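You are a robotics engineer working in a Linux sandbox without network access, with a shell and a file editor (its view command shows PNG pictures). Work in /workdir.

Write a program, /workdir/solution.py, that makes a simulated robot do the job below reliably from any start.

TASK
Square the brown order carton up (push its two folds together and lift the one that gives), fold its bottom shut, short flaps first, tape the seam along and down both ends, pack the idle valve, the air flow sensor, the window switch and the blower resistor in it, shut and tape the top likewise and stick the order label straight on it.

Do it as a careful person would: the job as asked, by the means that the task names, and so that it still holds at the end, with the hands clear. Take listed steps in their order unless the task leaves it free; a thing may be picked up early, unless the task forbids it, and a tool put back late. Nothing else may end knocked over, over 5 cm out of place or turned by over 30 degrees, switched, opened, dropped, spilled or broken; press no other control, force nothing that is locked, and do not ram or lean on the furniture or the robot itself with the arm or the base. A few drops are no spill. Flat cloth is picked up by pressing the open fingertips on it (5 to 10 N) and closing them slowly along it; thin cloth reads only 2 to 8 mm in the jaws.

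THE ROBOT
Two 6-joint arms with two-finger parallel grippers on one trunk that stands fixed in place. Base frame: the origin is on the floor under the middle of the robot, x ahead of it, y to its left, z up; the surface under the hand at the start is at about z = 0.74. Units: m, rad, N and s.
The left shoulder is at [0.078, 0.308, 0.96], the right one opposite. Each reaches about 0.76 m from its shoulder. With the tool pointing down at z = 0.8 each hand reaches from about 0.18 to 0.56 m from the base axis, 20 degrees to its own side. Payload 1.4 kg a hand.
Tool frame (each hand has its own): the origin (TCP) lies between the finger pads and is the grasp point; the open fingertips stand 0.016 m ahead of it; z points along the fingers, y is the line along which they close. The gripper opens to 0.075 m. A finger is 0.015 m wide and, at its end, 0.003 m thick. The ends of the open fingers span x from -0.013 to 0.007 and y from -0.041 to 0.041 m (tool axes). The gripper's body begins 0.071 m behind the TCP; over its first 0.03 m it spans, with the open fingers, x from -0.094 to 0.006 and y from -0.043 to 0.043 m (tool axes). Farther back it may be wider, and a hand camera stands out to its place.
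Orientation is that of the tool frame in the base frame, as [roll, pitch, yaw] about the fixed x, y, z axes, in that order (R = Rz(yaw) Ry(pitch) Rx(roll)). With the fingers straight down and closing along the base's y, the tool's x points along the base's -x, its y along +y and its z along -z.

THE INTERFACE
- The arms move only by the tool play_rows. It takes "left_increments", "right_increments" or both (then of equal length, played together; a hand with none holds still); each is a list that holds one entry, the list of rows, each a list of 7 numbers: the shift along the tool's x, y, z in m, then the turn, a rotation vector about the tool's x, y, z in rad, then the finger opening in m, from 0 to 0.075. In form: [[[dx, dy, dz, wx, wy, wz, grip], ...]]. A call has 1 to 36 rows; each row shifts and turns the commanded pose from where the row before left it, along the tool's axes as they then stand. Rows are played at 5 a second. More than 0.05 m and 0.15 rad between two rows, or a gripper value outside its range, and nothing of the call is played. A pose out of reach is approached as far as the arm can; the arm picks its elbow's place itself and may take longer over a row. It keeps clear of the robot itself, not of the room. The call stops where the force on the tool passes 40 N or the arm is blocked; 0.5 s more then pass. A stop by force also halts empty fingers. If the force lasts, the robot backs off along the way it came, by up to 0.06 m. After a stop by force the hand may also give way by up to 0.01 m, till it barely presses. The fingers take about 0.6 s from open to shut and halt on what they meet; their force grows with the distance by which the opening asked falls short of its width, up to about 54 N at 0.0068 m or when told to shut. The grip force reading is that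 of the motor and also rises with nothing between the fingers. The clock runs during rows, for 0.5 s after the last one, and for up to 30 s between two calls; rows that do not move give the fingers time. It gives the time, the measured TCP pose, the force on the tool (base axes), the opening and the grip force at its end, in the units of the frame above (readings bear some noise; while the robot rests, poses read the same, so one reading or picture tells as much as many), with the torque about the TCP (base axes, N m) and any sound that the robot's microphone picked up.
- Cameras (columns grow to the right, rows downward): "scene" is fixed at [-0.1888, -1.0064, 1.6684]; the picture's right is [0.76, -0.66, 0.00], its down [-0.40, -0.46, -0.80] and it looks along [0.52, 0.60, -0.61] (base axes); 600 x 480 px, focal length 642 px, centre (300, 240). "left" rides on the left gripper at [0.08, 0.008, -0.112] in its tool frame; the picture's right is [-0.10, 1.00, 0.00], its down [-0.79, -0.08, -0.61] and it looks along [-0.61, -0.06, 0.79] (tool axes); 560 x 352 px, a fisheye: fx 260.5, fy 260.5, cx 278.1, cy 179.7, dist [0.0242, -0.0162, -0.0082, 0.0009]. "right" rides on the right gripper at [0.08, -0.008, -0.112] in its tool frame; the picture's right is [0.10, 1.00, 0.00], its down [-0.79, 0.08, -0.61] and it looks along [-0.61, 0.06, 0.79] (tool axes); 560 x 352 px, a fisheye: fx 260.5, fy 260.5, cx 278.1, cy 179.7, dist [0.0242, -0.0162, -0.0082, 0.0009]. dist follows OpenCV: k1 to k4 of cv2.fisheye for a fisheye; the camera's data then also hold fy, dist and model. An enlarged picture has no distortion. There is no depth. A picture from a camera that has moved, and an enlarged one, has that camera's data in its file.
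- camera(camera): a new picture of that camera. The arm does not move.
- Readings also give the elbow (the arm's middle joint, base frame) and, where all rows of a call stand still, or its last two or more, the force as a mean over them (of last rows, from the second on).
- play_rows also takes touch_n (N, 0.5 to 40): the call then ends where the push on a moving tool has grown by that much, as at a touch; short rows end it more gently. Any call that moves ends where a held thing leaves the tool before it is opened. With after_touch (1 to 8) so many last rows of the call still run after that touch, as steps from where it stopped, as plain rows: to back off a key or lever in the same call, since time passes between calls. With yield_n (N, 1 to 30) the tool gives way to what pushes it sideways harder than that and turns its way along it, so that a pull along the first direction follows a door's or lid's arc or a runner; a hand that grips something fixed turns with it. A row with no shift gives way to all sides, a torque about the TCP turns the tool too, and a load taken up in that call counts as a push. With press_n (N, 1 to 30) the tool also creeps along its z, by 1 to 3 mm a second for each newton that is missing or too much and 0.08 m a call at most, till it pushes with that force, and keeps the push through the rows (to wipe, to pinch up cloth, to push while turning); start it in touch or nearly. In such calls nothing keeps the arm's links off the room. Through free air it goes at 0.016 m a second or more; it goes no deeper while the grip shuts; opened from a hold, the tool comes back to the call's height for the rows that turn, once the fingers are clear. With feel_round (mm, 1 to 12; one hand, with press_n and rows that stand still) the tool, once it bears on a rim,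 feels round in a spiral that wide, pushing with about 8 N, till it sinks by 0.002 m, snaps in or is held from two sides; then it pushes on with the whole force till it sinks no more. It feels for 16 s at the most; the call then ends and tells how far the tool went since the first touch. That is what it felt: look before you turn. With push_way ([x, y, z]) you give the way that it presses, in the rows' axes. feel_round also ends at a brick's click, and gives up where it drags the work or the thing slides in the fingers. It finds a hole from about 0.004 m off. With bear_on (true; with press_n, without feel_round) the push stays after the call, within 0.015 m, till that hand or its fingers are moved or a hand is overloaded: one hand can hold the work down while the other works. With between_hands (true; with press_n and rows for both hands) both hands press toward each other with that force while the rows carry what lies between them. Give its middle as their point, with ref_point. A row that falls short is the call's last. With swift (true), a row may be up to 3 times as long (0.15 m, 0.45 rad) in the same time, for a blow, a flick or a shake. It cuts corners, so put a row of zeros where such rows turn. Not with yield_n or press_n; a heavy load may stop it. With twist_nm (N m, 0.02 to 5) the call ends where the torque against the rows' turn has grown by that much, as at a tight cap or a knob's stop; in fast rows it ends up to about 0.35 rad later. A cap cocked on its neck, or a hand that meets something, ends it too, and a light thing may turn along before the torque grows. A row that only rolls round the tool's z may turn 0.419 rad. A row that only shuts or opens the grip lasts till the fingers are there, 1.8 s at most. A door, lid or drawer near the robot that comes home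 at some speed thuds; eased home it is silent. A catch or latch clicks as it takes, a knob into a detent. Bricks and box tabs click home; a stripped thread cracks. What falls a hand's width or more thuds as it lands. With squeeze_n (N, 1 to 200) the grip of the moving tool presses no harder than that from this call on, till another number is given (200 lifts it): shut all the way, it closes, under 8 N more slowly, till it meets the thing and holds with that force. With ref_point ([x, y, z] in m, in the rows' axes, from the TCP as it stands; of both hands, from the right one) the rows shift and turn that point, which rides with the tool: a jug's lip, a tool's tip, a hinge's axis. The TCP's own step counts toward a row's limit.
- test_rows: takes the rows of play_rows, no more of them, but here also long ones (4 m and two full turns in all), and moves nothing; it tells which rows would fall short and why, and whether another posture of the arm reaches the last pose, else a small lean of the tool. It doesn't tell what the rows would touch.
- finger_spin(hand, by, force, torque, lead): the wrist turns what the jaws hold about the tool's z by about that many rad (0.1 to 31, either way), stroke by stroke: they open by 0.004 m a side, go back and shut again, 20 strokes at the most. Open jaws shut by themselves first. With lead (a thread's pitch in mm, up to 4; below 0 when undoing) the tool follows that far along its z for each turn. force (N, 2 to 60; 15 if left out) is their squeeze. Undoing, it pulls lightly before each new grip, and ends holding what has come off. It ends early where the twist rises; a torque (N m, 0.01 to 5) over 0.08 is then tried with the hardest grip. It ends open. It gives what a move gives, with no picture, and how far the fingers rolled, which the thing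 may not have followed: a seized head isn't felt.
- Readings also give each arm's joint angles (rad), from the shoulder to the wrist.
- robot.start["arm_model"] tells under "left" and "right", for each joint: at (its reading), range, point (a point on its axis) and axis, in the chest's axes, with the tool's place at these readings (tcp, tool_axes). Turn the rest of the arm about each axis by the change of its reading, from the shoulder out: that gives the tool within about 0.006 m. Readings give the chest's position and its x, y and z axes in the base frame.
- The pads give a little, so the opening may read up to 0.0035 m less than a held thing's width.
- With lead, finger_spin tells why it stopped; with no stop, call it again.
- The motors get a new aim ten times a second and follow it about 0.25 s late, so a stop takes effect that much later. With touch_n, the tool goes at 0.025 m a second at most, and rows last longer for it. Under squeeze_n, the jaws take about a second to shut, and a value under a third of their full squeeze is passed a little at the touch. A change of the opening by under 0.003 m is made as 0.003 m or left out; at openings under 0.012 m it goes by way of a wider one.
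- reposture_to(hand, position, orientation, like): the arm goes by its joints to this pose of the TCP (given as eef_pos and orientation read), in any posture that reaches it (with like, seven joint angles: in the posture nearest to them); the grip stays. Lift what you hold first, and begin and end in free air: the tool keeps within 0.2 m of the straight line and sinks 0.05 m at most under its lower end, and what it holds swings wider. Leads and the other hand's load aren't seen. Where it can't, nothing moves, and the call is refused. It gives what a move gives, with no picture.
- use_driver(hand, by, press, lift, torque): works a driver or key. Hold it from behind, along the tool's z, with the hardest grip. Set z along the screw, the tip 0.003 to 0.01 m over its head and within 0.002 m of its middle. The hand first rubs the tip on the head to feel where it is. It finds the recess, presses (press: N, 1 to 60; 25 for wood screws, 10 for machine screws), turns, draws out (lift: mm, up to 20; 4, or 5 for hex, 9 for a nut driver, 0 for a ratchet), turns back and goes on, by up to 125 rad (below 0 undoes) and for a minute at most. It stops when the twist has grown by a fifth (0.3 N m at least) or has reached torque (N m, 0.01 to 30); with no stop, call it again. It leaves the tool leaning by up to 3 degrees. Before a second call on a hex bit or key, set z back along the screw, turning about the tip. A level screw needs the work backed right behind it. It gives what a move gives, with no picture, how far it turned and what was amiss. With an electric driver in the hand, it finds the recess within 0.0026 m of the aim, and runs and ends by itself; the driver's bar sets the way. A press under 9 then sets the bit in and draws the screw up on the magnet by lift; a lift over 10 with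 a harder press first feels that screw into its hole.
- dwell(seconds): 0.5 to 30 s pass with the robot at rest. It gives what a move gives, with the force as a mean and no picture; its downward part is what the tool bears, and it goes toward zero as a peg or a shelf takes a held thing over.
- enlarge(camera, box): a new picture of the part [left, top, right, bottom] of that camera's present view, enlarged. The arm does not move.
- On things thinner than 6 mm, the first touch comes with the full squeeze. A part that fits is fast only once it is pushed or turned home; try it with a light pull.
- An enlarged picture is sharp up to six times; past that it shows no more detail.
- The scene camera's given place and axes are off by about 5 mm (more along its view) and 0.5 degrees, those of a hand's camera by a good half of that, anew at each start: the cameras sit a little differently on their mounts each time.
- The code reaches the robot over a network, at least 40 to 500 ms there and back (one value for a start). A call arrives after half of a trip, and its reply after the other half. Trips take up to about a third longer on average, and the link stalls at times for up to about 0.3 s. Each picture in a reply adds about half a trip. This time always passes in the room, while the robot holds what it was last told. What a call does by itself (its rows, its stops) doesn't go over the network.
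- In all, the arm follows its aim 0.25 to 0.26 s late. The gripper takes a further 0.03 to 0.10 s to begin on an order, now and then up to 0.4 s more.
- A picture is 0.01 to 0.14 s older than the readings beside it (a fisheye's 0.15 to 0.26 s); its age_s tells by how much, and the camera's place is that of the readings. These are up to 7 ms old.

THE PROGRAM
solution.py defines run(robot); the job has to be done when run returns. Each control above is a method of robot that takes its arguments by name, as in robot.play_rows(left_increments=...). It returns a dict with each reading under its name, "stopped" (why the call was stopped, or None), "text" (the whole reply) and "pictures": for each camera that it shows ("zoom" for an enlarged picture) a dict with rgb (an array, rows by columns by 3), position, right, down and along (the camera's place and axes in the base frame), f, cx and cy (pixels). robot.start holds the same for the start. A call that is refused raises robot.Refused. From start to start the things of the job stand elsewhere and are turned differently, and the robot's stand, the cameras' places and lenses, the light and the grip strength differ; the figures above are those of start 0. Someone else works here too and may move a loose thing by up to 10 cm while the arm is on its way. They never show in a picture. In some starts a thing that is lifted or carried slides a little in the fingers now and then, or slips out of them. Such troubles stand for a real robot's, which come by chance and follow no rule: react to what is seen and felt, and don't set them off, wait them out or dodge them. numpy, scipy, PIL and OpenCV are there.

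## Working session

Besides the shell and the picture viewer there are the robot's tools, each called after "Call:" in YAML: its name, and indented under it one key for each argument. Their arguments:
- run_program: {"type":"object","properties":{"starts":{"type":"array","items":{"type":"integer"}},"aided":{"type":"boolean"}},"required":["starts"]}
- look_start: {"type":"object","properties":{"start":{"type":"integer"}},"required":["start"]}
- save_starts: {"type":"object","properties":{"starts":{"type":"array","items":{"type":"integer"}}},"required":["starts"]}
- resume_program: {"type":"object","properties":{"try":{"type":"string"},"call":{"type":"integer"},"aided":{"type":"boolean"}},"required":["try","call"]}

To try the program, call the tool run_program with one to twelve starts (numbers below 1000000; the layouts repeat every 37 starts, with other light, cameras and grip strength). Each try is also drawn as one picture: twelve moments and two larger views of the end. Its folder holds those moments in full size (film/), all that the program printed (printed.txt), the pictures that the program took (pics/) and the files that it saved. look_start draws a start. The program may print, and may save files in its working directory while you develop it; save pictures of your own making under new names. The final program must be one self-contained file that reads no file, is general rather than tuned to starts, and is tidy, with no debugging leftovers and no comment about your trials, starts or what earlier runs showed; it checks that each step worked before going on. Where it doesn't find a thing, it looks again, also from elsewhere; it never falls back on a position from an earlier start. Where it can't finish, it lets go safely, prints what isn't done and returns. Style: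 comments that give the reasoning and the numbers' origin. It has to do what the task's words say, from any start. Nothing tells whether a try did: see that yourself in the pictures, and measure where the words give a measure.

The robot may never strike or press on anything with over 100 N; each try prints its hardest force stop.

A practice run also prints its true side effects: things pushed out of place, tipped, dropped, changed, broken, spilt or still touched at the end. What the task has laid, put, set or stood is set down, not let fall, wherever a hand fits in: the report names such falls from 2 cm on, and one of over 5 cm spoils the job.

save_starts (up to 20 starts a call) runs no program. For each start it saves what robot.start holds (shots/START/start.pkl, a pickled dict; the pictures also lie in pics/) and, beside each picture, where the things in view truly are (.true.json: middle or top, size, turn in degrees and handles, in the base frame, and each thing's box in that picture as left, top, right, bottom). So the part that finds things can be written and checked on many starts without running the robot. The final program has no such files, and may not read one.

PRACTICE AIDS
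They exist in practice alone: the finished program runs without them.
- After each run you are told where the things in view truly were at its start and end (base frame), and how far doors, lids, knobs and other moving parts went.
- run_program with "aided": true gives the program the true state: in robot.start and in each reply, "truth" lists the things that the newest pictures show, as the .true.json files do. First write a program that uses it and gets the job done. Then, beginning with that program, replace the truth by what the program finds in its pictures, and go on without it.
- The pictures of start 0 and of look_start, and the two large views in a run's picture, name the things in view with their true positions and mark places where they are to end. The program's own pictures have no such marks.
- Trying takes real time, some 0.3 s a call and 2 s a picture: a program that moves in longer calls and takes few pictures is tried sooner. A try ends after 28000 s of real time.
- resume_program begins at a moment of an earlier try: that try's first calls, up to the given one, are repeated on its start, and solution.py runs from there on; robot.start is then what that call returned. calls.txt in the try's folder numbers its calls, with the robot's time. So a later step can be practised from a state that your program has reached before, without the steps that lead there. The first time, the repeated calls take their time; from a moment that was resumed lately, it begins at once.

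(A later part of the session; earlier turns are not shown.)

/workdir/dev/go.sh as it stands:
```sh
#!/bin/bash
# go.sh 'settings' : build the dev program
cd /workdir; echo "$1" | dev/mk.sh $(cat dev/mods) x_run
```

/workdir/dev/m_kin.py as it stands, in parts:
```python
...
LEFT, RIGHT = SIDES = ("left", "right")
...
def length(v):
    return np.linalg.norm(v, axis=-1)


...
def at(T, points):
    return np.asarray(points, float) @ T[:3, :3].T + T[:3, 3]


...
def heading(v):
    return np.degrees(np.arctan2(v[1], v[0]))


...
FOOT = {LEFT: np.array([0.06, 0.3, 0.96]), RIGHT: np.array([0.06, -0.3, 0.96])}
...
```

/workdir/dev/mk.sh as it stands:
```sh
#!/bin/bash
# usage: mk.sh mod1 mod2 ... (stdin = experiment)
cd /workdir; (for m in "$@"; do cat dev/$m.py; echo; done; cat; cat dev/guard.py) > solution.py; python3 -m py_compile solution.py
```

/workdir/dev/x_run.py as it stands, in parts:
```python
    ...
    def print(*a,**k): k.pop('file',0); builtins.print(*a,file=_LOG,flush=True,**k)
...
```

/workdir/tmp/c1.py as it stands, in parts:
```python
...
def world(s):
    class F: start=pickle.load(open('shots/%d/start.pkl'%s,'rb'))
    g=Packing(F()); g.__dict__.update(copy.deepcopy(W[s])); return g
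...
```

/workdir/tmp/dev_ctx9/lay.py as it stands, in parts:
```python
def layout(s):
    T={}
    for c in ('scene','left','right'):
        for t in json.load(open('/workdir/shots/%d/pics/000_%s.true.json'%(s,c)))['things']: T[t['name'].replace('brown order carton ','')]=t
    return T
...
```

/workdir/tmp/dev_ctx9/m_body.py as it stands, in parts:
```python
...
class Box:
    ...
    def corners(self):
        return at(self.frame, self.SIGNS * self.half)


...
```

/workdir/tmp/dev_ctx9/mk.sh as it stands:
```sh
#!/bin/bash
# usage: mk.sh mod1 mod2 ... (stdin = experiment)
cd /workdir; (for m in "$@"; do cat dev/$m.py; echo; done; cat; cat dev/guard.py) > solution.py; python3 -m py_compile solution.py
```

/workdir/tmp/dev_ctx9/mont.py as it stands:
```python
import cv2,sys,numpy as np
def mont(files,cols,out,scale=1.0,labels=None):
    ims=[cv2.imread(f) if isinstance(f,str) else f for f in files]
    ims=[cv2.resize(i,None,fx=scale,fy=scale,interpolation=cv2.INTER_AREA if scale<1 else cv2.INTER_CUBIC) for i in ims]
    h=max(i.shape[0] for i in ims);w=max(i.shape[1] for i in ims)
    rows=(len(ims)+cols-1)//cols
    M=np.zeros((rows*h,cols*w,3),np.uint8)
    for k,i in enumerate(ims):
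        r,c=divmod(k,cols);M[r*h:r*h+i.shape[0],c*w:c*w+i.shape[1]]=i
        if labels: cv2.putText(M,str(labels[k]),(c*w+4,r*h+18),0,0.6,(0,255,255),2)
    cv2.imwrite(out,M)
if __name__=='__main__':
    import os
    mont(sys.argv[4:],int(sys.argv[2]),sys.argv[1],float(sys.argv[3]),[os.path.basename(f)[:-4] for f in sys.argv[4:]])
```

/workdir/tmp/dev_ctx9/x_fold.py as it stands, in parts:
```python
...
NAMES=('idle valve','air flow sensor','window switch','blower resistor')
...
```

```bash
cd /workdir; grep -E "^==|MISSED|rivals|cost here|seen|shove|carry" runs/077_start46/log.txt | cut -c1-200 | head -70
```

```text
== 0 finding the things [0] t=0
== 1 squaring the carton up [29] t=53
  cost here 4.6 best 0.5
shove left[   0.57 1076.49 1015.31] [(30, 0, 1)]
  cost here 1.4 best 0.3
  seen [66] t=178 match 0.994 [ 0.519 -0.097  0.813] yaw -120.2 shear 4.7 moved [9. 6.] | true lw=94 [ 4.  3. -9.] 0.3
== 2 standing it up [66] t=178
carry_towards right[   2.08 1015.   1000.12] [(55, -65, -53), (20, -4, 12)]
  seen [79] t=215 match 0.991 [ 0.49  -0.133  0.861] yaw -0.1 shear 0.9 moved [10. -8.] | true lw=91 [ 4.  2. -8.] 0.2
carry_towards right[   0.09 1000.   1000.  ] [(29, -6, 11), (11, -28, 67)]
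  seen [92] t=237 match 0.976 [ 0.481 -0.128  0.861] yaw -45.0 shear 2.2 moved [ 1. -3.] | true lw=90 [ 3.  0. -8.] 0.8
== 3 folding the bottom [92] t=237
  seen [107] t=272 match 0.980 [ 0.468 -0.109  0.861] yaw -46.8 shear 0.6 moved [-12.  20.] | true rbf=64 lw=90 [ 3.  6. -8.] -0.6
  seen [121] t=305 match 0.906 [ 0.466 -0.109  0.861] yaw -43.2 shear -0.7 moved [-3. -0.] | true lbf=64 rbf=64 lw=88 [-2.  5. -8.] 0.8
  seen [130] t=330 match 0.976 [ 0.475 -0.12   0.861] yaw -39.4 shear -2.1 moved [ 10. -11.] | true lbf=93 rbf=64 lw=88 [ 2.  6. -8.] 0.2
  seen [144] t=364 match 0.919 [ 0.472 -0.123  0.861] yaw -39.7 shear -0.5 moved [-3. -3.] | true bbf=47 lbf=93 rbf=88 lw=89 [ 2.  5. -8.] 0.4
  rivals [(21096, 0, np.float64(0.0)), (19382, 0, np.float64(0.0))]
  seen [157] t=393 match 0.990 [ 0.479 -0.112  0.861] yaw -39.0 shear -1.4 moved [ 6. 11.] | true bbf=46 fbf=49 lbf=93 rbf=88 ftf=4 lw=88 [ 1.  5. -8.] 0.5
  rivals [(24408, 0, np.float64(0.0)), (20617, 0, np.float64(0.0))]
== 4 taping the bottom [157] t=393
  seen [265] t=585 match 0.984 [ 0.48  -0.115  0.861] yaw -38.6 shear 0.0 moved [ 1. -3.] | true lbf=93 lw=88 [ 2.  2. -8.] 0.9
  rivals [(9343, 1312, np.float64(0.91)), (8844, 1326, np.float64(0.91))]
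  seen [350] t=729 match 0.983 [ 0.485 -0.119  0.861] yaw -38.8 shear 0.0 moved [ 6. -4.] | true lbf=93 lw=88 [ 2.  2. -8.] 1.0
  rivals [(8919, 1354, np.float64(0.96)), (8919, 1354, np.float64(0.96))]
== 5 turning it over [350] t=729
  cost here 119.1 best 0.3
shove left[   0.   1089.81 1098.82] [(21, 36, 34)]
  seen [359] t=754 match 0.992 [ 0.513 -0.078  0.861] yaw -55.1 shear 0.0 moved [-8.  7.] | true lbf=93 lw=88 [ 1.  5. -8.] 0.5
  rivals [(20352, 4498, np.float64(0.83))]
  cost here 0.2 best 0.2
SAVED shoved after call 359 t=754
  seen [377] t=797 match 0.990 [ 0.591 -0.011  0.815] yaw -58.8 shear 0.0 moved [44. 43.] | true lw=88 [-3.  5. -7.] 0.4
  rivals [(21986, 280, np.float64(0.85)), (21424, -5527, np.float64(-0.99)), (21499, -193, np.float64(-0.87)), (21907, -133, np.float64(-0.81))]
  seen [395] t=828 match 0.982 [ 0.563 -0.03   0.778] yaw -59.1 shear 0.0 moved [8. 2.] | true lw=88 [-2.  5. -7.] 0.0
  rivals [(33333, 356, np.float64(0.47)), (32562, -191, np.float64(-0.85)), (32547, -4492, np.float64(-0.99)), (33272, -1792, np.float64(-0.39))]
== 6 packing the parts [395] t=828
carry_towards left[   0.44 1000.   1000.  ] [(48, -17, 15), (50, 8, -7)]
  seen [412] t=870 match 0.585 [ 0.413 -0.179  0.861] yaw -67.5 shear 0.0 moved [-67. -54.] | true lw=88 [-43. -30.  69.] -29.8
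  seen [416] t=877 match 0.420 [ 0.446 -0.149  0.861] yaw -37.4 shear 0.0 moved [-34. -24.] | true  [-8. -0. 76.] 0.5
  seen [420] t=884 match 0.350 [ 0.46  -0.142  0.861] yaw -39.9 shear 0.0 moved [-20. -17.] | true lw=88 [ 6.  7. 76.] -1.8
```

```bash
cd /workdir; sed -n '/^== 4/,/^== 5/p' runs/077_start46/log.txt | cut -c1-170 | head -60
```

```text
== 4 taping the bottom [157] t=393
  gun match 0.96 [ 0.504 -0.589  0.755] [ 2.  2. -7.] 2.1
fetch_gun right[0.16] [(4, 15, 104)]
shift_gun right[0.01] [(10, 11, -46)]
  handle 0.62 1294.0139
  [174] gap 0.0218 roller [ 457. -282. -121.] F [-1. -2. -7.] gun-true [ 8.  3. -4.] fbf=49 rbf=88 lw=88  box [ 0.477 -0.117  0.87 ] yaw 140.5 z [-0. -0. -1.]
   r down 0.0218 err [0. 2. 3.] [-2.  2. -2.]
  gun match 0.98 [ 0.508 -0.57   0.755] [ 1.  6. -7.] 0.4
  handle 0.52 1061.979
  [197] gap 0.0218 roller [ 411. -222. -123.] F [ 1. -0. -6.] gun-true [ 5.  4. -4.] fbf=49 rbf=88 lw=88  box [ 0.477 -0.117  0.87 ] yaw 140.5 z [-0. -0. -1.]
SAVED gun0 after call 198 t=467
beside left[   0.23 1042.07] [(39, -10, 13)]
SAVED held0 after call 204 t=479
   >> [208] heard: rip
  [209] gap 0.0218 roller [131.   2. -37.] F [13.  3. -1.] gun-true [  1.   8. -12.] lbf=93 lw=88  box [ 0.477 -0.117  0.87 ] yaw 140.5 z [-0. -0. -1.]
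   >> [211] heard: rip
  [212] gap 0.0218 roller [130.  -3. -14.] F [11.  3. -4.] gun-true [  1.   9. -12.] lbf=93  box [ 0.476 -0.118  0.87 ] yaw 140.4 z [-0.01 -0.   -1.  ]
   >> [217] heard: rip
  [218] gap 0.0218 roller [110.  -2.  10.] F [5. 4. 5.] gun-true [  4.   5. -13.] lbf=93  box [ 0.476 -0.118  0.87 ] yaw 140.4 z [-0.01 -0.   -1.  ]
   >> [220] heard: rip, rip
  [221] gap 0.0218 roller [44. -5. 11.] F [3. 2. 4.] gun-true [  3.   4. -11.] lbf=93 lw=88  box [ 0.477 -0.118  0.87 ] yaw 140.5 z [-0. -0. -1.]
beside left[   0.48 1041.54] [(20, -52, 20)]
  [229] gap 0.0218 roller [43. -5. 11.] F [4. 3. 4.] gun-true [  3.   4. -11.] lbf=93 lw=88  box [ 0.477 -0.117  0.87 ] yaw 140.5 z [-0. -0. -1.]
   >> [231] heard: rip, rip, rip, rip, rip
   >> [232] heard: rip
  [233] gap 0.0218 roller [-111.   -4.   13.] F [2. 0. 4.] gun-true [ 2.  3. -9.] lbf=93 lw=88  box [ 0.477 -0.117  0.87 ] yaw 140.4 z [-0. -0. -1.]
   >> [238] heard: rip
  [239] gap 0.0218 roller [-132.   -2.  -10.] F [-8.  4. -4.] gun-true [ 4. -1. -5.] lbf=93 lw=88  box [ 0.477 -0.117  0.87 ] yaw 140.4 z [-0. -0. -1.]
   >> [241] heard: rip
  [242] gap 0.0218 roller [-132.    1.  -24.] F [-7. -1.  1.] gun-true [ 4. -1. -5.] lbf=93 lw=88  box [ 0.477 -0.117  0.87 ] yaw 140.4 z [-0.01 -0.   -1.  ]
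  [244] gap 0.0218 roller [-132.    1.  -24.] F [-7. -1.  1.] gun-true [ 4. -1. -5.] lbf=93 lw=88  box [ 0.477 -0.117  0.87 ] yaw 140.4 z [-0.01 -0.   -1.  ]
  [247] gap 0.0218 roller [-130.    3.  -23.] F [-8.  0. -6.] gun-true [ 5. -1. -6.] lbf=93 lw=88  box [ 0.477 -0.117  0.87 ] yaw 140.4 z [-0. -0. -1.]
   >> [249] heard: snap
  [250] gap 0.0218 roller [-130.    5.  -23.] F [-9. -1. -5.] gun-true [ 6. -2. -5.] lbf=93 lw=88  box [ 0.477 -0.117  0.87 ] yaw 140.4 z [-0.01 -0.   -1.  ]
   r down 0.0218 err [-0.  1.  1.] [ 0.  0. -1.]
  seen [265] t=585 match 0.984 [ 0.48  -0.115  0.861] yaw -38.6 shear 0.0 moved [ 1. -3.] | true lbf=93 lw=88 [ 2.  2. -8.] 0.9
  rivals [(9343, 1312, np.float64(0.91)), (8844, 1326, np.float64(0.91))]
  gun match 1.00 [ 0.509 -0.57   0.755] [ 2.  4. -7.] 1.4
  handle 0.61 1064.3052
  [279] gap 0.0218 roller [ 406. -222. -125.] F [-0. -1. -6.] gun-true [ 5.  5. -6.] lw=88  box [ 0.478 -0.117  0.87 ] yaw 140.6 z [ 0.  0. -1.]
SAVED gun1 after call 280 t=607
beside left[   0.23 1041.75] [(39, -10, 12)]
SAVED held1 after call 283 t=616
   >> [289] heard: rip
  [290] gap 0.0218 roller [135.   2. -34.] F [11.  1. -2.] gun-true [  2.  10. -11.] lbf=93  box [ 0.481 -0.123  0.87 ] yaw 140.2 z [-0.01 -0.   -1.  ]
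   >> [292] heard: rip
  [293] gap 0.0218 roller [133.  -2. -11.] F [13.  3. -3.] gun-true [  2.  10. -11.] lbf=93  box [ 0.481 -0.123  0.87 ] yaw 140.2 z [-0.01 -0.   -1.  ]
   >> [298] heard: rip
  [299] gap 0.0218 roller [108.  -2.  11.] F [4. 4. 4.] gun-true [  5.   6. -12.] lbf=93  box [ 0.481 -0.123  0.87 ] yaw 140.3 z [-0.01 -0.   -1.  ]
   >> [301] heard: rip, rip, rip
  [302] gap 0.0218 roller [42. -6. 11.] F [4. 3. 4.] gun-true [  4.   5. -11.] lbf=93  box [ 0.481 -0.123  0.87 ] yaw 140.3 z [-0.01 -0.   -1.  ]
beside left[   0.48 1041.77] [(20, -52, 20)]
  [310] gap 0.0218 roller [42. -5. 11.] F [4. 3. 3.] gun-true [  4.   6. -11.] lbf=93  box [ 0.482 -0.123  0.87 ] yaw 140.2 z [-0. -0. -1.]
   >> [312] heard: rip, rip, rip, rip, rip, rip
   >> [313] heard: rip
  [314] gap 0.0218 roller [-114.   -4.   13.] F [0. 1. 5.] gun-true [ 4.  4. -8.] lbf=93  box [ 0.482 -0.123  0.87 ] yaw 140.2 z [-0. -0. -1.]
  [320] gap 0.0218 roller [-128.    0.   -5.] F [-6.  5. -4.] gun-true [ 5. -0. -5.] lbf=93  box [ 0.482 -0.123  0.87 ] yaw 140.2 z [-0. -0. -1.]
   >> [322] heard: rip
  [323] gap 0.0218 roller [-128.    1.  -19.] F [-6. -1.  1.] gun-true [ 4. -0. -5.] lbf=93  box [ 0.482 -0.123  0.87 ] yaw 140.2 z [ 0. -0. -1.]
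   >> [327] heard: rip
```

```bash
cd /workdir; for s in 38 45 40; do echo "--- $s"; sed -n '/^== 5/,/^== 6/p' runs/077_start$s/log.txt | grep -E "^==|MISSED|rivals|cost here|seen|shove|carry" | sed 's/np.float64//g' | cut -c1-170 | head -24; done; cat tmp/c1.py | head -30; cat dev/dry.py dev/stubs.py | cut -c1-220
```

```text
--- 38
== 5 turning it over [290] t=590
  cost here 109.1 best 0.4
shove left[   0.   1138.36 1084.35] [(30, -4, -94)]
  seen [299] t=611 match 0.990 [ 0.503 -0.225  0.862] yaw -56.3 shear 0.0 moved [1. 3.] | true rbf=92 lw=88 [-2.  7. -6.] 1.8
  rivals [(27122, 4782, (0.79))]
  cost here 109.9 best 0.2
shove left[   0.   1078.59 1081.08] [(40, 15, -100)]
  seen [307] t=627 match 0.995 [ 0.532 -0.275  0.862] yaw -70.7 shear 0.0 moved [1. 3.] | true rbf=92 lw=88 [ 1.  7. -6.] -0.0
  rivals [(26521, 4911, (0.89))]
  cost here 0.2 best 0.2
SAVED shoved after call 307 t=627
  seen [325] t=665 match 0.982 [ 0.495 -0.29   0.814] yaw -70.3 shear 0.0 moved [-77. -29.] | true lw=88 [-81. -22. -12.] 2.5
  rivals [(21987, -444, (-0.92)), (21609, -4379, (-0.95)), (21679, -168, (-0.85)), (21836, -216, (-0.88))]
  seen [344] t=700 match 0.976 [ 0.536 -0.271  0.777] yaw -70.0 shear 0.0 moved [0. 5.] | true lw=88 [-1. 12. -7.] -0.4
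  rivals [(31852, -18, (-0.03)), (31556, -5299, (-0.99)), (31443, -521, (-0.95)), (32043, -2118, (-0.47))]
== 6 packing the parts [344] t=700
--- 45
== 5 turning it over [261] t=546
  cost here 106.5 best 0.2
shove right[   0.74 1067.15 1040.58] [(45, -38, -16)]
  seen [268] t=568 match 0.984 [ 0.458 -0.194  0.872] yaw -60.1 shear 0.0 moved [-1. -8.] | true rbf=92 lw=89 [  3.   7. -10.] 1.4
  rivals [(7408, 807, (0.86))]
  cost here 0.1 best 0.1
SAVED shoved after call 268 t=568
  seen [286] t=606 match 0.982 [ 0.513 -0.165  0.826] yaw -61.1 shear 0.0 moved [17.  8.] | true lw=89 [ 3.  8. -9.] 1.4
  rivals [(47309, -8, (-0.01)), (46426, -10045, (-1.0)), (46435, -461, (-0.94)), (46835, -765, (-0.96))]
  seen [304] t=640 match 0.980 [ 0.478 -0.185  0.789] yaw -60.4 shear 0.0 moved [2. 1.] | true lw=89 [ 0.  7. -9.] 1.8
  rivals [(26880, 278, (0.38)), (26369, -1513, (-0.98)), (26313, -3683, (-0.99)), (26904, -2813, (-0.93))]
== 6 packing the parts [304] t=640
--- 40
== 5 turning it over [237] t=499
  cost here 132.8 best 0.5
shove left[   0.   1151.27 1093.47] [(40, 3, 72)]
  seen [246] t=524 match 0.987 [ 0.504 -0.313  0.864] yaw -59.2 shear 0.0 moved [3. 9.] | true lw=88 [18. 10. -8.] 2.7
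  rivals [(29657, 4359, (0.66))]
  cost here 123.3 best 0.3
shove right[   0.57 1080.82 1037.17] [(45, -39, -16)]
  seen [254] t=551 match 0.977 [ 0.453 -0.345  0.864] yaw -67.2 shear 0.0 moved [ -5. -12.] | true lw=88 [18.  7. -8.] 2.5
  rivals [(10631, 1730, (0.94))]
  cost here 2.7 best 0.2
shove right[   0.2  1060.78 1039.53] [(36, -35, -43)]
  seen [262] t=572 match 0.975 [ 0.415 -0.364  0.864] yaw -79.8 shear 0.0 moved [ 0. -7.] | true lw=88 [18.  5. -8.] 1.7
  rivals [(11229, 1890, (0.93))]
  cost here 0.2 best 0.2
SAVED shoved after call 262 t=572
  seen [282] t=614 match 0.975 [ 0.467 -0.354  0.817] yaw -79.5 shear 0.0 moved [10.  2.] | true lw=88 [17.  6. -6.] 1.6
  rivals [(46659, -293, (-0.36)), (45406, -10303, (-1.0)), (45420, -426, (-0.93)), (46348, -714, (-0.96))]
  seen [301] t=651 match 0.966 [ 0.432 -0.364  0.781] yaw -79.2 shear 0.0 moved [ 7. -2.] | true lw=88 [21.  5. -7.] -0.2
  rivals [(45163, -63, (-0.14)), (44296, -711, (-0.96)), (44507, -1227, (-0.98)), (45177, -4728, (-0.73))]
== 6 packing the parts [301] t=651
import os; os.environ['OMP_NUM_THREADS']='1'
MODS=open('dev/mods').read().split();exec(open('dev/off.py').read())
import copy
W=_U(open('dev/worlds.pkl','rb')).load()
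def world(s):
    class F: start=pickle.load(open('shots/%d/start.pkl'%s,'rb'))
    g=Packing(F()); g.__dict__.update(copy.deepcopy(W[s])); return g
if __name__=='__main__':
  for s in range(37):
    g=world(s); flat=g.flat
    c=Carton(flat @ pose((0, -WALL / 2, (SHORT + CARD) / 2), rot(X, 90)), WALL + FLAP); g.expect(c)
    edge=max(SIDES,key=lambda e:c.crease(e)[2,3])
    holds=grid((-.04,0,.04),range(-70,71,5),(1,-1)); out=[]
    for lean in (0,-10,-20):
        r=[]
        for side in SIDES:
            T=astride(holds,c,edge,0,lean,FLAP-.028)
            cost=np.maximum(g.strain(side,T,g.boxes('carton')+c.boxes(**{edge:180}),opening=.04,alone=True)[1],g.strain(side,pose(.04*c.frame[:3,2])@T,g.boxes('carton'),opening=.04,alone=True)[1]); k=cost.argmin()
            r.append((round(cost[k],1),side[0],int((cost<1).sum()),int(holds[k,1])))
        out.append('%.1f %s n%d t%d'%min(r))
    print(s,c.middle[:2].round(2),round(heading(flat[:3,0])),' | '.join(out))
"""dry.py [starts|all] [-v]: run solution.py on a purely kinematic robot with perception stubbed"""
import os; os.environ['OMP_NUM_THREADS']=os.environ['OPENBLAS_NUM_THREADS']='1'
import pickle,sys,io,contextlib,traceback,time,copy,signal,multiprocessing as mp
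src=open('/workdir/solution.py').read(); src=src[:src.index('import os as _os')] if 'import os as _os' in src else src
exec(compile(src,'/workdir/solution.py','exec'))
W=_U(open('/workdir/dev/worlds.pkl','rb')).load()
LOG=[];CLOCK=[0]
def call(self,control,**a):
    CLOCK[0]+=a.get('seconds',0)+.3+sum([.5+.2*len(a[k][0]) for k in a if k.endswith('increments')][:1]); self.readings['clock']=CLOCK[0]
    for h,arm in self.arm.items():
        T=forward(h,arm.q-arm.unread(arm.q)); self.readings[h+'_eef_pos']=T[:3,3]; self.readings[h+'_orientation']=Rotation.from_matrix(T[:3,:3]).as_euler('xyz'); self.readings[h+'_finger_gap']=arm.grip
    return dict(self.readings,stopped=None,text='heard: rip, rip',pictures=dict(self.robot.start['pictures'],zoom=self.robot.start['pictures']['scene']))
Arms.call=call; save=lambda g,name='',**k:LOG.append('[%s]'%name); TRACE=0
trace=rep=angles=zoomat=hzoom=lambda *a,**k:None
def note(g,side,way,costs): LOG.append('%s%s %.1f'%(sys._getframe(1).f_code.co_name[:6],side[0].upper(),min(costs)))
play0=Arms.play
def play(self,paths,**k):
    for h,p in paths.items():
        q,m=inverse(h,forward(h,np.array(p)))
        if m.min()<.0: LOG.append('LOW(%s %s %.2f)'%([f.name for f in traceback.extract_stack() if f.name not in ('play','line','stay','go')][-1],h[0],m.min()))
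    return play0(self,paths,**k)
Arms.play=play
exec(open('/workdir/dev/stubs.py').read())
def one(s):
    class Fake:
        start=pickle.load(open('/workdir/shots/%d/start.pkl'%s,'rb')); world=copy.deepcopy(W[s])
        class Refused(Exception): pass
    LOG.clear();CLOCK[0]=41;t=time.time();out=io.StringIO();signal.signal(signal.SIGALRM,lambda *a:1/0);signal.alarm(500)
    try:
        with contextlib.redirect_stdout(out): run(Fake())
        end='ok'
    except Failed as e: end='FAILED '+str(e)+' in '+'>'.join(f.name for f in traceback.extract_tb(e.__traceback__)[2:])
    except Exception: end=traceback.format_exc()[-700:]
    signal.alarm(0)
    log=LOG if '-v' in sys.argv else [l for l in LOG if not l.split()[-1].replace('.','').replace('-','').isdigit() and l[0]!='[' or l[0]!='[' and float(l.split()[-1])>float(os.environ.get('OVER',2))]
    return '%d: %s => %s (sim %.0f cpu %.0f)'%(s,', '.join(log),end,CLOCK[0],time.time()-t)+('\n'+out.getvalue() if '-p' in sys.argv else '')
if __name__=='__main__':
    a=[x for x in sys.argv[1:] if x[0]!='-']; starts=range(37) if a==['all'] else [int(x) for x in a] or [12]
    with mp.Pool(2) as p:
        for r in p.imap(one,starts): print(r,flush=True)
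def _find_all(self):
    self.__dict__.update(self.robot.world); self.eye=W['eye']; self.on_table=within(self.outline,GROUND)>.004
    for h,q in zip(SIDES,TOUR[-1]): self.arm[h].q=q.copy(); self.arm[h].grip=0; self.arm[h].sent=forward(h,q)
    self.wait(.5); self.expect_parts([pose((*b.frame[:2,3],self.table),b.frame[:3,:3]) for b in self.solids['parts']])
Finding.find_all=_find_all
class NoView:
    def hide_boxes(self,*a,**k): pass
class Patch:
    def __init__(self,*a): pass
    def under(self,s): return np.ones(1000)
Finding.look=lambda self,side:NoView()
Finding.fit_part=lambda self,v,guess,t=0:(guess,1)
seen_parts=lambda *a:None
def _find_carton(self,rivals=(),shear=0,**k): self.carton.folded.update(k); self.expect(self.carton); self.view_carton(0); return 1
Finding.find_carton=_find_carton
Finding.find_gun=lambda self,views:True
Finding.find_flat=Finding.find_label=lambda self,views:None
patches_of=lambda *a,**k:[]
fit=lambda patches,model,guess,*a,**k:(np.asarray(guess,float),1)
def _grasp(self,side,widths,squeeze): self.set_grip(side,np.mean(widths),7); a=self.arm[side]; a.held,a.taken_at=a.gap,a.aim
Arms.grasp=_grasp
_lay=Taping.lay_strip
Taping.lay_strip=lambda self:(_lay(self),True)[1]
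_missed=Missed.__init__
def _m(self,*a): LOG.append('MISSED(%s in %s)'%(a[0][4:],'>'.join(f.name for f in traceback.extract_stack()[-6:-1] if f.name not in('persist','run','go','route','line')))); _missed(self,*a)
Missed.__init__=_m
def _lfp(self,count,near): raise Failed('parts')
Packing.look_for_parts=_lfp
```

```bash
cd /workdir; ls runs/077_start38/pics | tail -30 | tr '\n' ' '; grep -n "camera" runs/077_start38/calls.txt | tail -22 | cut -c1-80; nproc; free -g | head -2
```

```text
358_right.json 358_right.png 364_left.json 364_left.png 375_scene.json 375_scene.png 376_left.json 376_left.png 377_right.json 377_right.png 383_left.json 383_left.png 384_right.json 384_right.png 399_left.json 399_left.png 402_right.json 402_right.png 403_left.json 403_left.png 406_left.json 406_left.png 407_right.json 407_right.png 413_scene.json 413_scene.png 414_left.json 414_left.png 415_right.json 415_right.png 290:290 589.8 s camera
298:298 610.6 s camera
299:299 610.8 s camera
306:306 627.1 s camera
307:307 627.3 s camera
317:317 654.5 s camera
318:318 654.6 s camera
319:319 654.7 s camera
325:325 664.7 s camera
335:335 689.6 s camera
336:336 689.7 s camera
337:337 689.8 s camera
343:343 700.4 s camera
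344:344 700.5 s camera
358:358 733.6 s camera
361:361 739.0 s camera
362:362 739.2 s camera
365:365 745.4 s camera
366:366 745.5 s camera
372:372 759.8 s camera
373:373 759.9 s camera
374:374 760.0 s camera
2
               total        used        free      shared  buff/cache   available
Mem:               3           0           2           0           0           3
```

```bash
cd /workdir; ls runs/077_start38/pics/*.png | tail -22 | xargs -n1 basename | tr '\n' ' '; python3 -c "
import cv2,numpy as np
a=cv2.imread('runs/077_start38/seen0325.jpg'); b=cv2.imread('runs/077_start38/seen0344.jpg'); print(a.shape,b.shape)
cv2.imwrite('tmp/a.png',np.hstack([a,b]))"
```

```text
328_left.png 336_left.png 337_right.png 345_left.png 346_right.png 356_scene.png 357_left.png 358_right.png 364_left.png 375_scene.png 376_left.png 377_right.png 383_left.png 384_right.png 399_left.png 402_right.png 403_left.png 406_left.png 407_right.png 413_scene.png 414_left.png 415_right.png (352, 560, 3) (352, 1120, 3)
```

View /workdir/tmp/a.png

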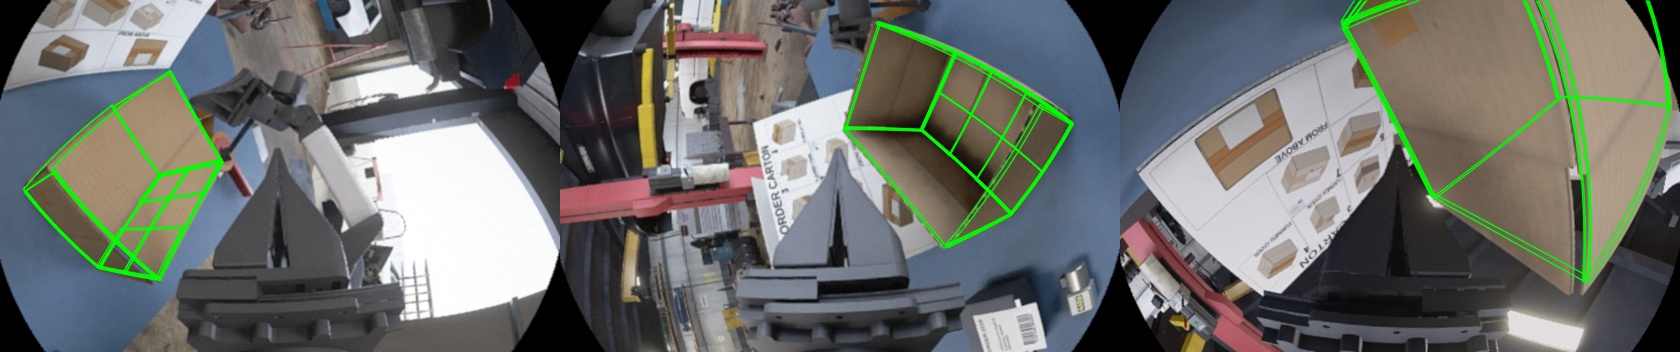

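```bash
cd /workdir; ls runs/077_start38/pics/*.png | xargs -n1 basename | tr '\n' ' ' | cut -c900-; cat runs/077_start38/pics/356_scene.json | head -c 400; ls runs/077_start38 runs/077_start38/film | tr '\n' ' '
```

```text
zoom.png 312_scene.png 313_zoom.png 328_left.png 336_left.png 337_right.png 345_left.png 346_right.png 356_scene.png 357_left.png 358_right.png 364_left.png 375_scene.png 376_left.png 377_right.png 383_left.png 384_right.png 399_left.png 402_right.png 403_left.png 406_left.png 407_right.png 413_scene.png 414_left.png 415_right.png 
{"position": [0.249, -0.8372, 1.5435], "right": [0.9259, -0.3777, 0.0], "down": [-0.2966, -0.7269, -0.6194], "along": [0.234, 0.5735, -0.7851], "f": 563.9, "cx": 300.0, "cy": 240.0, "age_s": 0.094}runs/077_start38: calls.txt film film.png found.pkl gun0.pkl held0.pkl log.txt pics printed.txt s2.pkl s3.pkl s4.pkl s5.pkl s6.pkl seen0078.jpg seen0095.jpg seen0109.jpg seen0124.jpg seen0135.jpg seen0150.jpg seen0164.jpg seen0177.jpg seen0184.jpg seen0210.jpg seen0290.jpg seen0299.jpg seen0307.jpg seen0325.jpg seen0344.jpg seen0358.jpg seen0362.jpg seen0366.jpg short0.pkl shoved.pkl solution.py  runs/077_start38/film: 00_0s.png 01_41s.png 02_90s.png 03_154s.png 04_251s.png 05_349s.png 06_446s.png 07_523s.png 08_554s.png 09_622s.png 10_690s.png 11_760s.png 
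```

```bash
cd /workdir; python3 -c "
import cv2,numpy as np
d='runs/077_start38/pics/'
r=lambda n:cv2.imread(d+n+'.png')
a=cv2.resize(r('364_left')[60:300,0:280],None,fx=2,fy=2,interpolation=cv2.INTER_CUBIC)
a=cv2.resize(a,(410,352))
cv2.imwrite('tmp/a.png',np.vstack([np.hstack([a,r('357_left'),r('376_left')]),np.hstack([a*0,r('345_left'),r('336_left')])]))"
```

```text
(no output)
```

View /workdir/tmp/a.png

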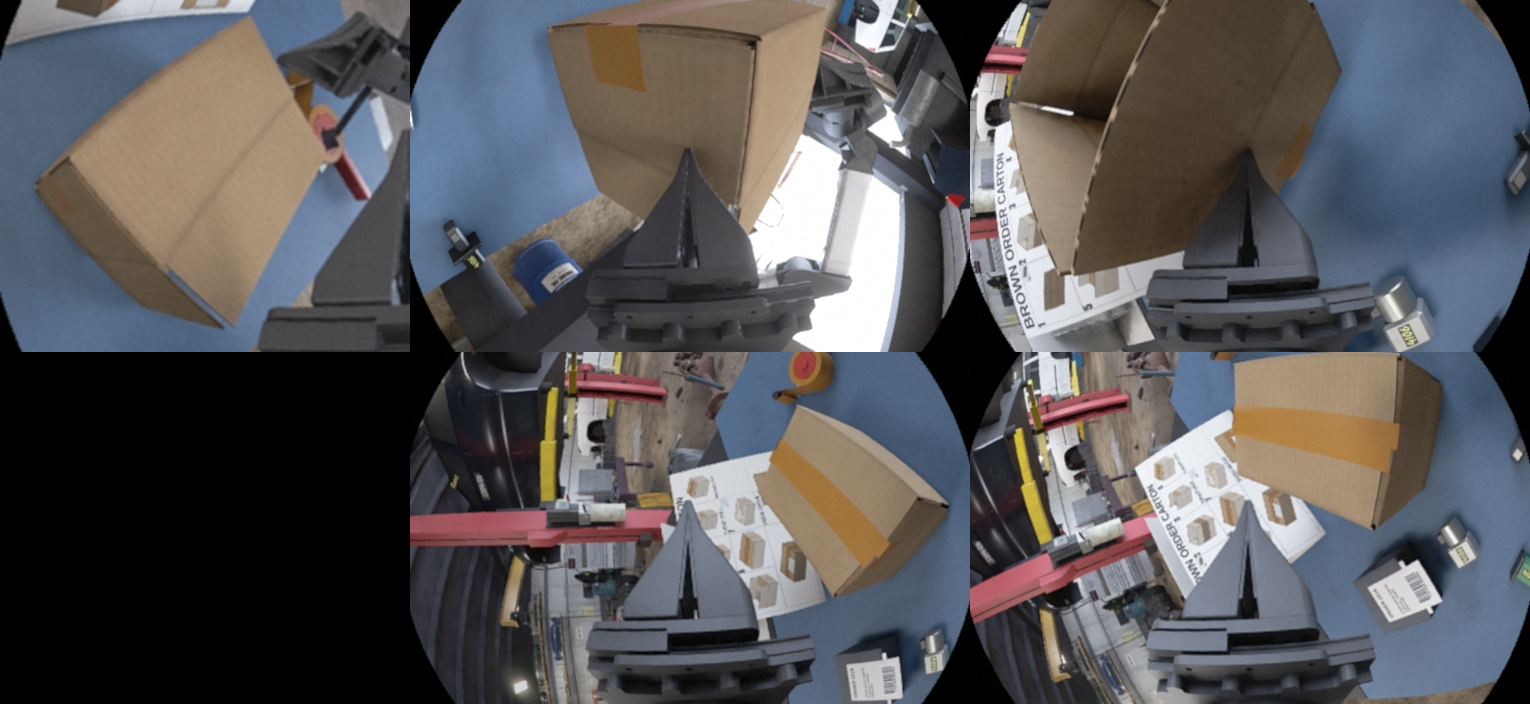

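```bash
cd /workdir; grep -E "^==|MISSED|cost here|seen|shove|carry|workpl" runs/077_start48/log.txt | sed 's/np.float64//g' | cut -c1-150 | head -24; echo; grep -vE "^SAVED" runs/077_start39/log.txt | cut -c1-170 | head -30
```

```text
== 0 finding the things [0] t=0
== 1 squaring the carton up [29] t=54
  cost here 0.2 best 0.2
  seen [55] t=147 match 0.995 [ 0.428 -0.115  0.828] yaw -113.9 shear 4.9 moved [ 3. 11.] | true lw=94 [-19.  -7.  -4.] -0.3
== 2 standing it up [55] t=147
workplace right[0.85] [(37, 71, -51)]
carry_towards right[   0.18 1015.   1000.  ] [(46, -69, -43), (18, -10, 27)]
  seen [69] t=190 match 0.985 [ 0.426 -0.183  0.877] yaw -19.8 shear 1.0 moved [ 6. -8.] | true lw=90 [-21.  -7.   6.] 1.0
== 3 folding the bottom [69] t=190
  seen [84] t=225 match 0.965 [ 0.415 -0.175  0.877] yaw -20.7 shear -0.1 moved [-11.   7.] | true rbf=66 lw=90 [-21.  -8.  -3.] -0.7
  seen [99] t=263 match 0.927 [ 0.411 -0.172  0.877] yaw -18.3 shear -0.7 moved [-4.  3.] | true lbf=66 rbf=65 lw=88 [-22.  -8.  -3.] 0.4
  seen [110] t=292 match 0.958 [ 0.419 -0.179  0.877] yaw -15.1 shear -0.7 moved [ 8. -7.] | true lbf=93 rbf=65 lw=88 [-19.  -5.  -3.] -1.2
  seen [124] t=323 match 0.983 [ 0.415 -0.181  0.877] yaw -13.9 shear -1.4 moved [-3. -2.] | true bbf=46 lbf=92 rbf=88 lw=88 [-22.  -7.  -3.] -0.1
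  seen [137] t=352 match 0.980 [ 0.42  -0.174  0.877] yaw -13.6 shear 1.9 moved [5. 7.] | true bbf=46 fbf=50 lbf=92 rbf=88 lw=88 [-19.  -6.  -3.] -0.9
== 4 taping the bottom [137] t=352
MISSED the right arm cannot reach
  seen [201] t=479 match 0.991 [ 0.42  -0.177  0.877] yaw -14.0 shear -3.6 moved [ 1. -3.] | true bbf=50 fbf=52 lbf=92 lw=88 [-20.  -8.  -3.] 0.4
MISSED the right arm cannot reach
  seen [239] t=549 match 0.991 [ 0.43  -0.184  0.877] yaw -15.2 shear -5.0 moved [ 9. -7.] | true bbf=52 fbf=53 lbf=92 lw=88 [-14. -11.  -3.] -0.1
MISSED the right arm cannot reach
  seen [278] t=617 match 0.989 [ 0.431 -0.19   0.877] yaw -16.1 shear -4.9 moved [ 1. -6.] | true bbf=53 fbf=53 lbf=92 lw=88 [-15. -13.  -3.] 0.2

== 0 finding the things [0] t=0
  gun match 0.95 [ 0.36  -0.604  0.769] [ 7. -0. -1.] 1.2
  parts [29] 0.373 0.052 y-8 m0.89 | 0.470 -0.026 y23 m0.82 | 0.438 0.200 y-15 m0.81 | 0.341 0.131 y-5 m0.53
== 1 squaring the carton up [29] t=51
  cost here 24.2 best 2.7
shove right[   0.22 1097.41 1092.94] [(0, 0, 21)]
  cost here 3.8 best 0.7
shove right[   0.11 1049.98 1034.49] [(8, 16, 18)]
  cost here 13.9 best 5.1
shove right[   9.41 1115.14 1026.16] [(-11, 14, -81)]
   >> [55] right hand out of reach, approached as far as the arm can: row 13 (row 13: the arm would meet the robot's body; short by 0.014 m and 0.07 rad)
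   >> [56] right hand out of reach, approached as far as the arm can: row 1 (row 1: the arm would meet the robot's body; short by 0.015 m and 0.105 rad)
   >> [57] right hand out of reach, approached as far as the arm can: row 1 (row 1: the arm would meet the robot's body; short by 0.016 m and 0.087 rad)
MISSED the right arm is blocked on its way
  cost here 13.9 best 5.1
shove right[   9.41 1115.14 1026.16] [(-11, 14, -81)]
   >> [64] right hand out of reach, approached as far as the arm can: row 17 (row 17: the arm would meet the robot's body; short by 0.024 m and 0.122 rad)
   >> [65] right hand out of reach, approached as far as the arm can: row 1 (row 1: the arm would meet the robot's body; short by 0.018 m and 0.105 rad)
   >> [66] right hand out of reach, approached as far as the arm can: row 1 (row 1: the arm would meet the robot's body; short by 0.018 m and 0.105 rad)
MISSED the right arm is blocked on its way
  cost here 13.9 best 5.1
shove right[   9.41 1115.14 1026.16] [(-11, 14, -81)]
   >> [73] right hand out of reach, approached as far as the arm can: row 17 (row 17: the arm would meet the robot's body; short by 0.021 m and 0.105 rad)
   >> [74] right hand out of reach, approached as far as the arm can: row 1 (row 1: the arm would meet the robot's body; short by 0.016 m and 0.087 rad)
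   >> [75] right hand out of reach, approached as far as the arm can: row 1 (row 1: the arm would meet the robot's body; short by 0.015 m and 0.07 rad)
MISSED the right arm is blocked on its way
  cost here 13.9 best 5.1
shove right[   9.41 1115.14 1026.16] [(-11, 14, -81)]
   >> [82] right hand out of reach, approached as far as the arm can: row 17 (row 17: the arm would meet the robot's body; short by 0.025 m and 0.122 rad)
   >> [83] right hand out of reach, approached as far as the arm can: row 1 (row 1: the arm would meet the robot's body; short by 0.019 m and 0.105 rad)
```

```bash
cd /workdir; cat dev/lay.py | head -40; cat dev/off.py
```

```text
def layout(s):
    T={}
    for c in ('scene','left','right'):
        for t in json.load(open('/workdir/shots/%d/pics/000_%s.true.json'%(s,c)))['things']: T[t['name'].replace('brown order carton ','')]=t
    return T
def carton_true(T):
    i=T['inside']; R=rot(Z,i['yaw']); return pose(np.array(i['top'])+.0445*R[:,1]-.089*Z,R)
def drawbox(o,p,b,col=(0,255,0),k=1):
    c=fproj(p,b.corners())*k
    for i in range(8):
        for j in (1,2,4):
            if not i&j: cv2.line(o,tuple(int(v) for v in c[i]),tuple(int(v) for v in c[i|j]),col,1,cv2.LINE_AA)
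def drawballs(o,p,c,r,col=(0,255,255),k=1):
    for P,q in zip(c,r):
        d=(P-p['position'])@p['along']
        if d>.02: cv2.circle(o,tuple(int(v) for v in fproj(p,P)*k),int(q/d*p['f']*k),col,1,cv2.LINE_AA)
def tri(obs):
    A=np.zeros((3,3));b=np.zeros(3)
    for p,(u,v) in obs:
        d=unit(p['along']+p['right']*(u-p['cx'])/p['f']+p['down']*(v-p['cy'])/p['f']);M=np.eye(3)-np.outer(d,d);A+=M;b+=M@p['position']
    return np.linalg.solve(A,b)
def hitz(p,uv,z):
    d=unit(p['along']+p['right']*(uv[0]-p['cx'])/p['f']+p['down']*(uv[1]-p['cy'])/p['f']);return p['position']+d*(z-p['position'][2])/d[2]
S=lambda s:loadpic('/workdir/shots/%d/pics/000_scene.png'%s)
import sys,pickle,json,cv2,glob
sys.path.insert(0,'/workdir/dev')
from mont import mont
for _m in globals().get('MODS',('m_kin','m_arm','dbg')): exec(compile(open('/workdir/dev/%s.py'%_m).read(),_m,'exec'))
def loadpic(f):
    p=json.load(open(f[:-3]+'json'));p['rgb']=cv2.imread(f)[...,::-1].copy()
    for k in ('position','right','down','along'): p[k]=np.array(p[k])
    return p
def rect(p,T,xr,yr,r,grid=.02):
    B,A=np.meshgrid(np.arange(yr[1],yr[0],-r),np.arange(*xr,r),indexing='ij')
    uv=fproj(p,at(T,np.stack([A,B,A*0],-1))).astype('f')
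    o=cv2.remap(p['rgb'][...,::-1].copy(),uv[...,0],uv[...,1],cv2.INTER_CUBIC)
    if grid:
        for a in np.arange(*yr,grid):
            y=int((yr[1]-a)/r);cv2.line(o,(0,y),(o.shape[1],y),(0,255,255),1);cv2.putText(o,'%d'%round(a*100),(0,y-2),0,.4,(255,255,255))
        for a in np.arange(*xr,grid):
            y=int((a-xr[0])/r);cv2.line(o,(y,0),(y,o.shape[0]),(0,255,255),1);cv2.putText(o,'%d'%round(a*100),(y+2,o.shape[0]-4),0,.4,(255,255,255))
    return o
```

```bash
cd /workdir; cat > tmp/top.py <<'E'
exec(open('tmp/c1.py').read().split("if __name__")[0])
def topview(g,title='',extra=(),k=230):
    o=np.full((int(1.05*k),int(1.7*k),3),255,np.uint8)
    px=lambda P:np.int32(np.c_[(0.7-np.asarray(P)[...,1])*k,(1.0-np.asarray(P)[...,0])*k])
    cv2.fillPoly(o,[px(g.outline)],(245,225,205))
    col=dict(trunk=(90,90,90),carton=(60,110,160),gun=(0,0,220),sheet=(160,160,160),feeder=(0,0,0),parts=(0,140,0))
    for n,bs in g.solids.items():
        for b in bs: cv2.polylines(o,[cv2.convexHull(px(b.corners()))],True,col.get(n,(255,0,255)),1)
    for h in SIDES:
        c=px(FOOT[h][None])[0]; cv2.circle(o,tuple(map(int,c)),3,(0,0,0),-1); cv2.circle(o,tuple(map(int,c)),int(.6*k),(200,200,200),1)
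    for P in extra: cv2.polylines(o,[cv2.convexHull(px(P))],True,(255,0,255),1)
    cv2.putText(o,title,(3,14),0,.5,(0,0,0)); return o
def sheet(ims,cols):
    ims=list(ims)+[ims[0]*0]*(-len(ims)%cols); cv2.imwrite('tmp/a.png',np.vstack([np.hstack(ims[i:i+cols]) for i in range(0,len(ims),cols)]))
if __name__=='__main__': sheet([topview(world(s),str(s),k=215) for s in (2,10,16,17,20,22,23,25,26,29,36,11,5,24,27,28,4,7,30,0)],5)
E
python3 tmp/top.py
```

```text
(no output)
```

View /workdir/tmp/a.png

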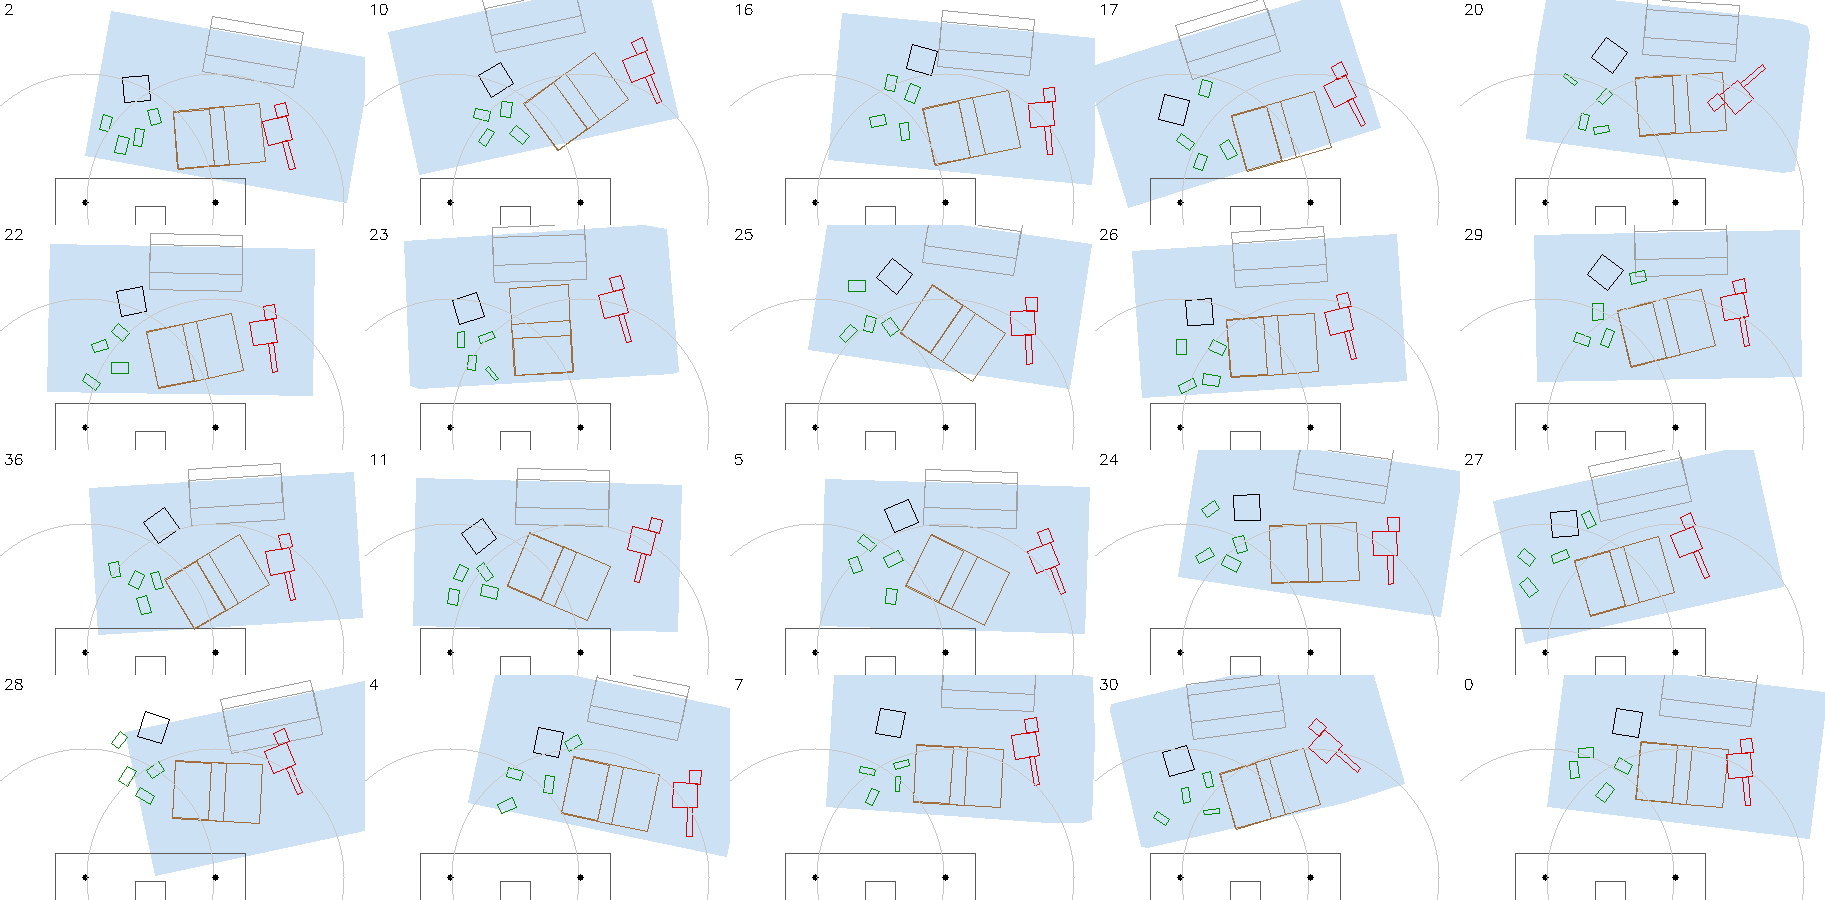

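```bash
cd /workdir; cat tmp/worlds3.py; ls runs/*/found.pkl | sed 's/.*start//; s/.found.pkl//' | sort -n | uniq | tr '\n' ' '; cat > tmp/t1.py <<'E'
exec(open('tmp/c1.py').read().split("if __name")[0]); exec(open('dev/lay.py').read())
for s in range(37):
    g=world(s); T=layout(s); t=T.get('red tape gun')
    far=[round(float(length(np.array(T[n]['centre'][:2])-FOOT[LEFT][:2])),2) for n in NAMES if n in T]
    print(s,'gun',np.round(t['centre'][:2],2),t['yaw'],'found',g.gun[:2,3].round(2),round(heading(g.gun[:3,0])),'dist %.2f'%length(at(g.gun,(-.052,0,0))[:2]-FOOT[RIGHT][:2]),'parts',sorted(far))
E
python3 tmp/t1.py
```

```text
MODS=open('dev/mods').read().split()+['lay'];exec(open('dev/off.py').read())
import re
W=_U(open('dev/worlds.pkl','rb')).load()
for f in sorted(glob.glob('runs/*/found.pkl')):
    try: d=_U(open(f,'rb')).load()[0]
    except Exception as e: continue
    s=int(re.search(r'start(\d+)',f)[1])%37
    W[s]={k:x for k,x in d.items() if k not in ('on_table','eye','arm','readings')};W[s]['real']=True
for s in range(37):
    w=W[s];F=w['solids']['sheet'][1].frame
    w['solids']['parts']=sorted(w['solids']['parts'],key=lambda b:length(b.frame[:3,3]-FOOT[LEFT]))[:4]
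    if w.get('real'): continue
    w['outline']=at(F,[[.03,-.55,0],[.03,.68,0],[-.65,.68,0],[-.65,-.55,0]])[:,:2]
    if 'gun' not in w or w['gun'][0,0]<.3:
        w['gun']=pose((*(at(w['flat'],.085*X)-.33*F[:3,1]+.06*F[:3,0])[:2],w['table']+GUN_HALF),F[:3,:3]@rot(Z,10));w['solids']['gun']=gun_boxes(w['gun'])
print([s for s in range(37) if W[s].get('real')])
_P(open('dev/worlds.pkl','wb')).dump(W)
1 7 12 30 38 39 40 45 46 48 Traceback (most recent call last):
  File "/workdir/tmp/t1.py", line 5, in <module>
    print(s,'gun',np.round(t['centre'][:2],2),t['yaw'],'found',g.gun[:2,3].round(2),round(heading(g.gun[:3,0])),'dist %.2f'%length(at(g.gun,(-.052,0,0))[:2]-FOOT[RIGHT][:2]),'parts',sorted(far))
                           ~^^^^^^^^^^
TypeError: 'NoneType' object is not subscriptable
```

```bash
cd /workdir; dev/go.sh "LAST=1"
```

```text
(no output)
```

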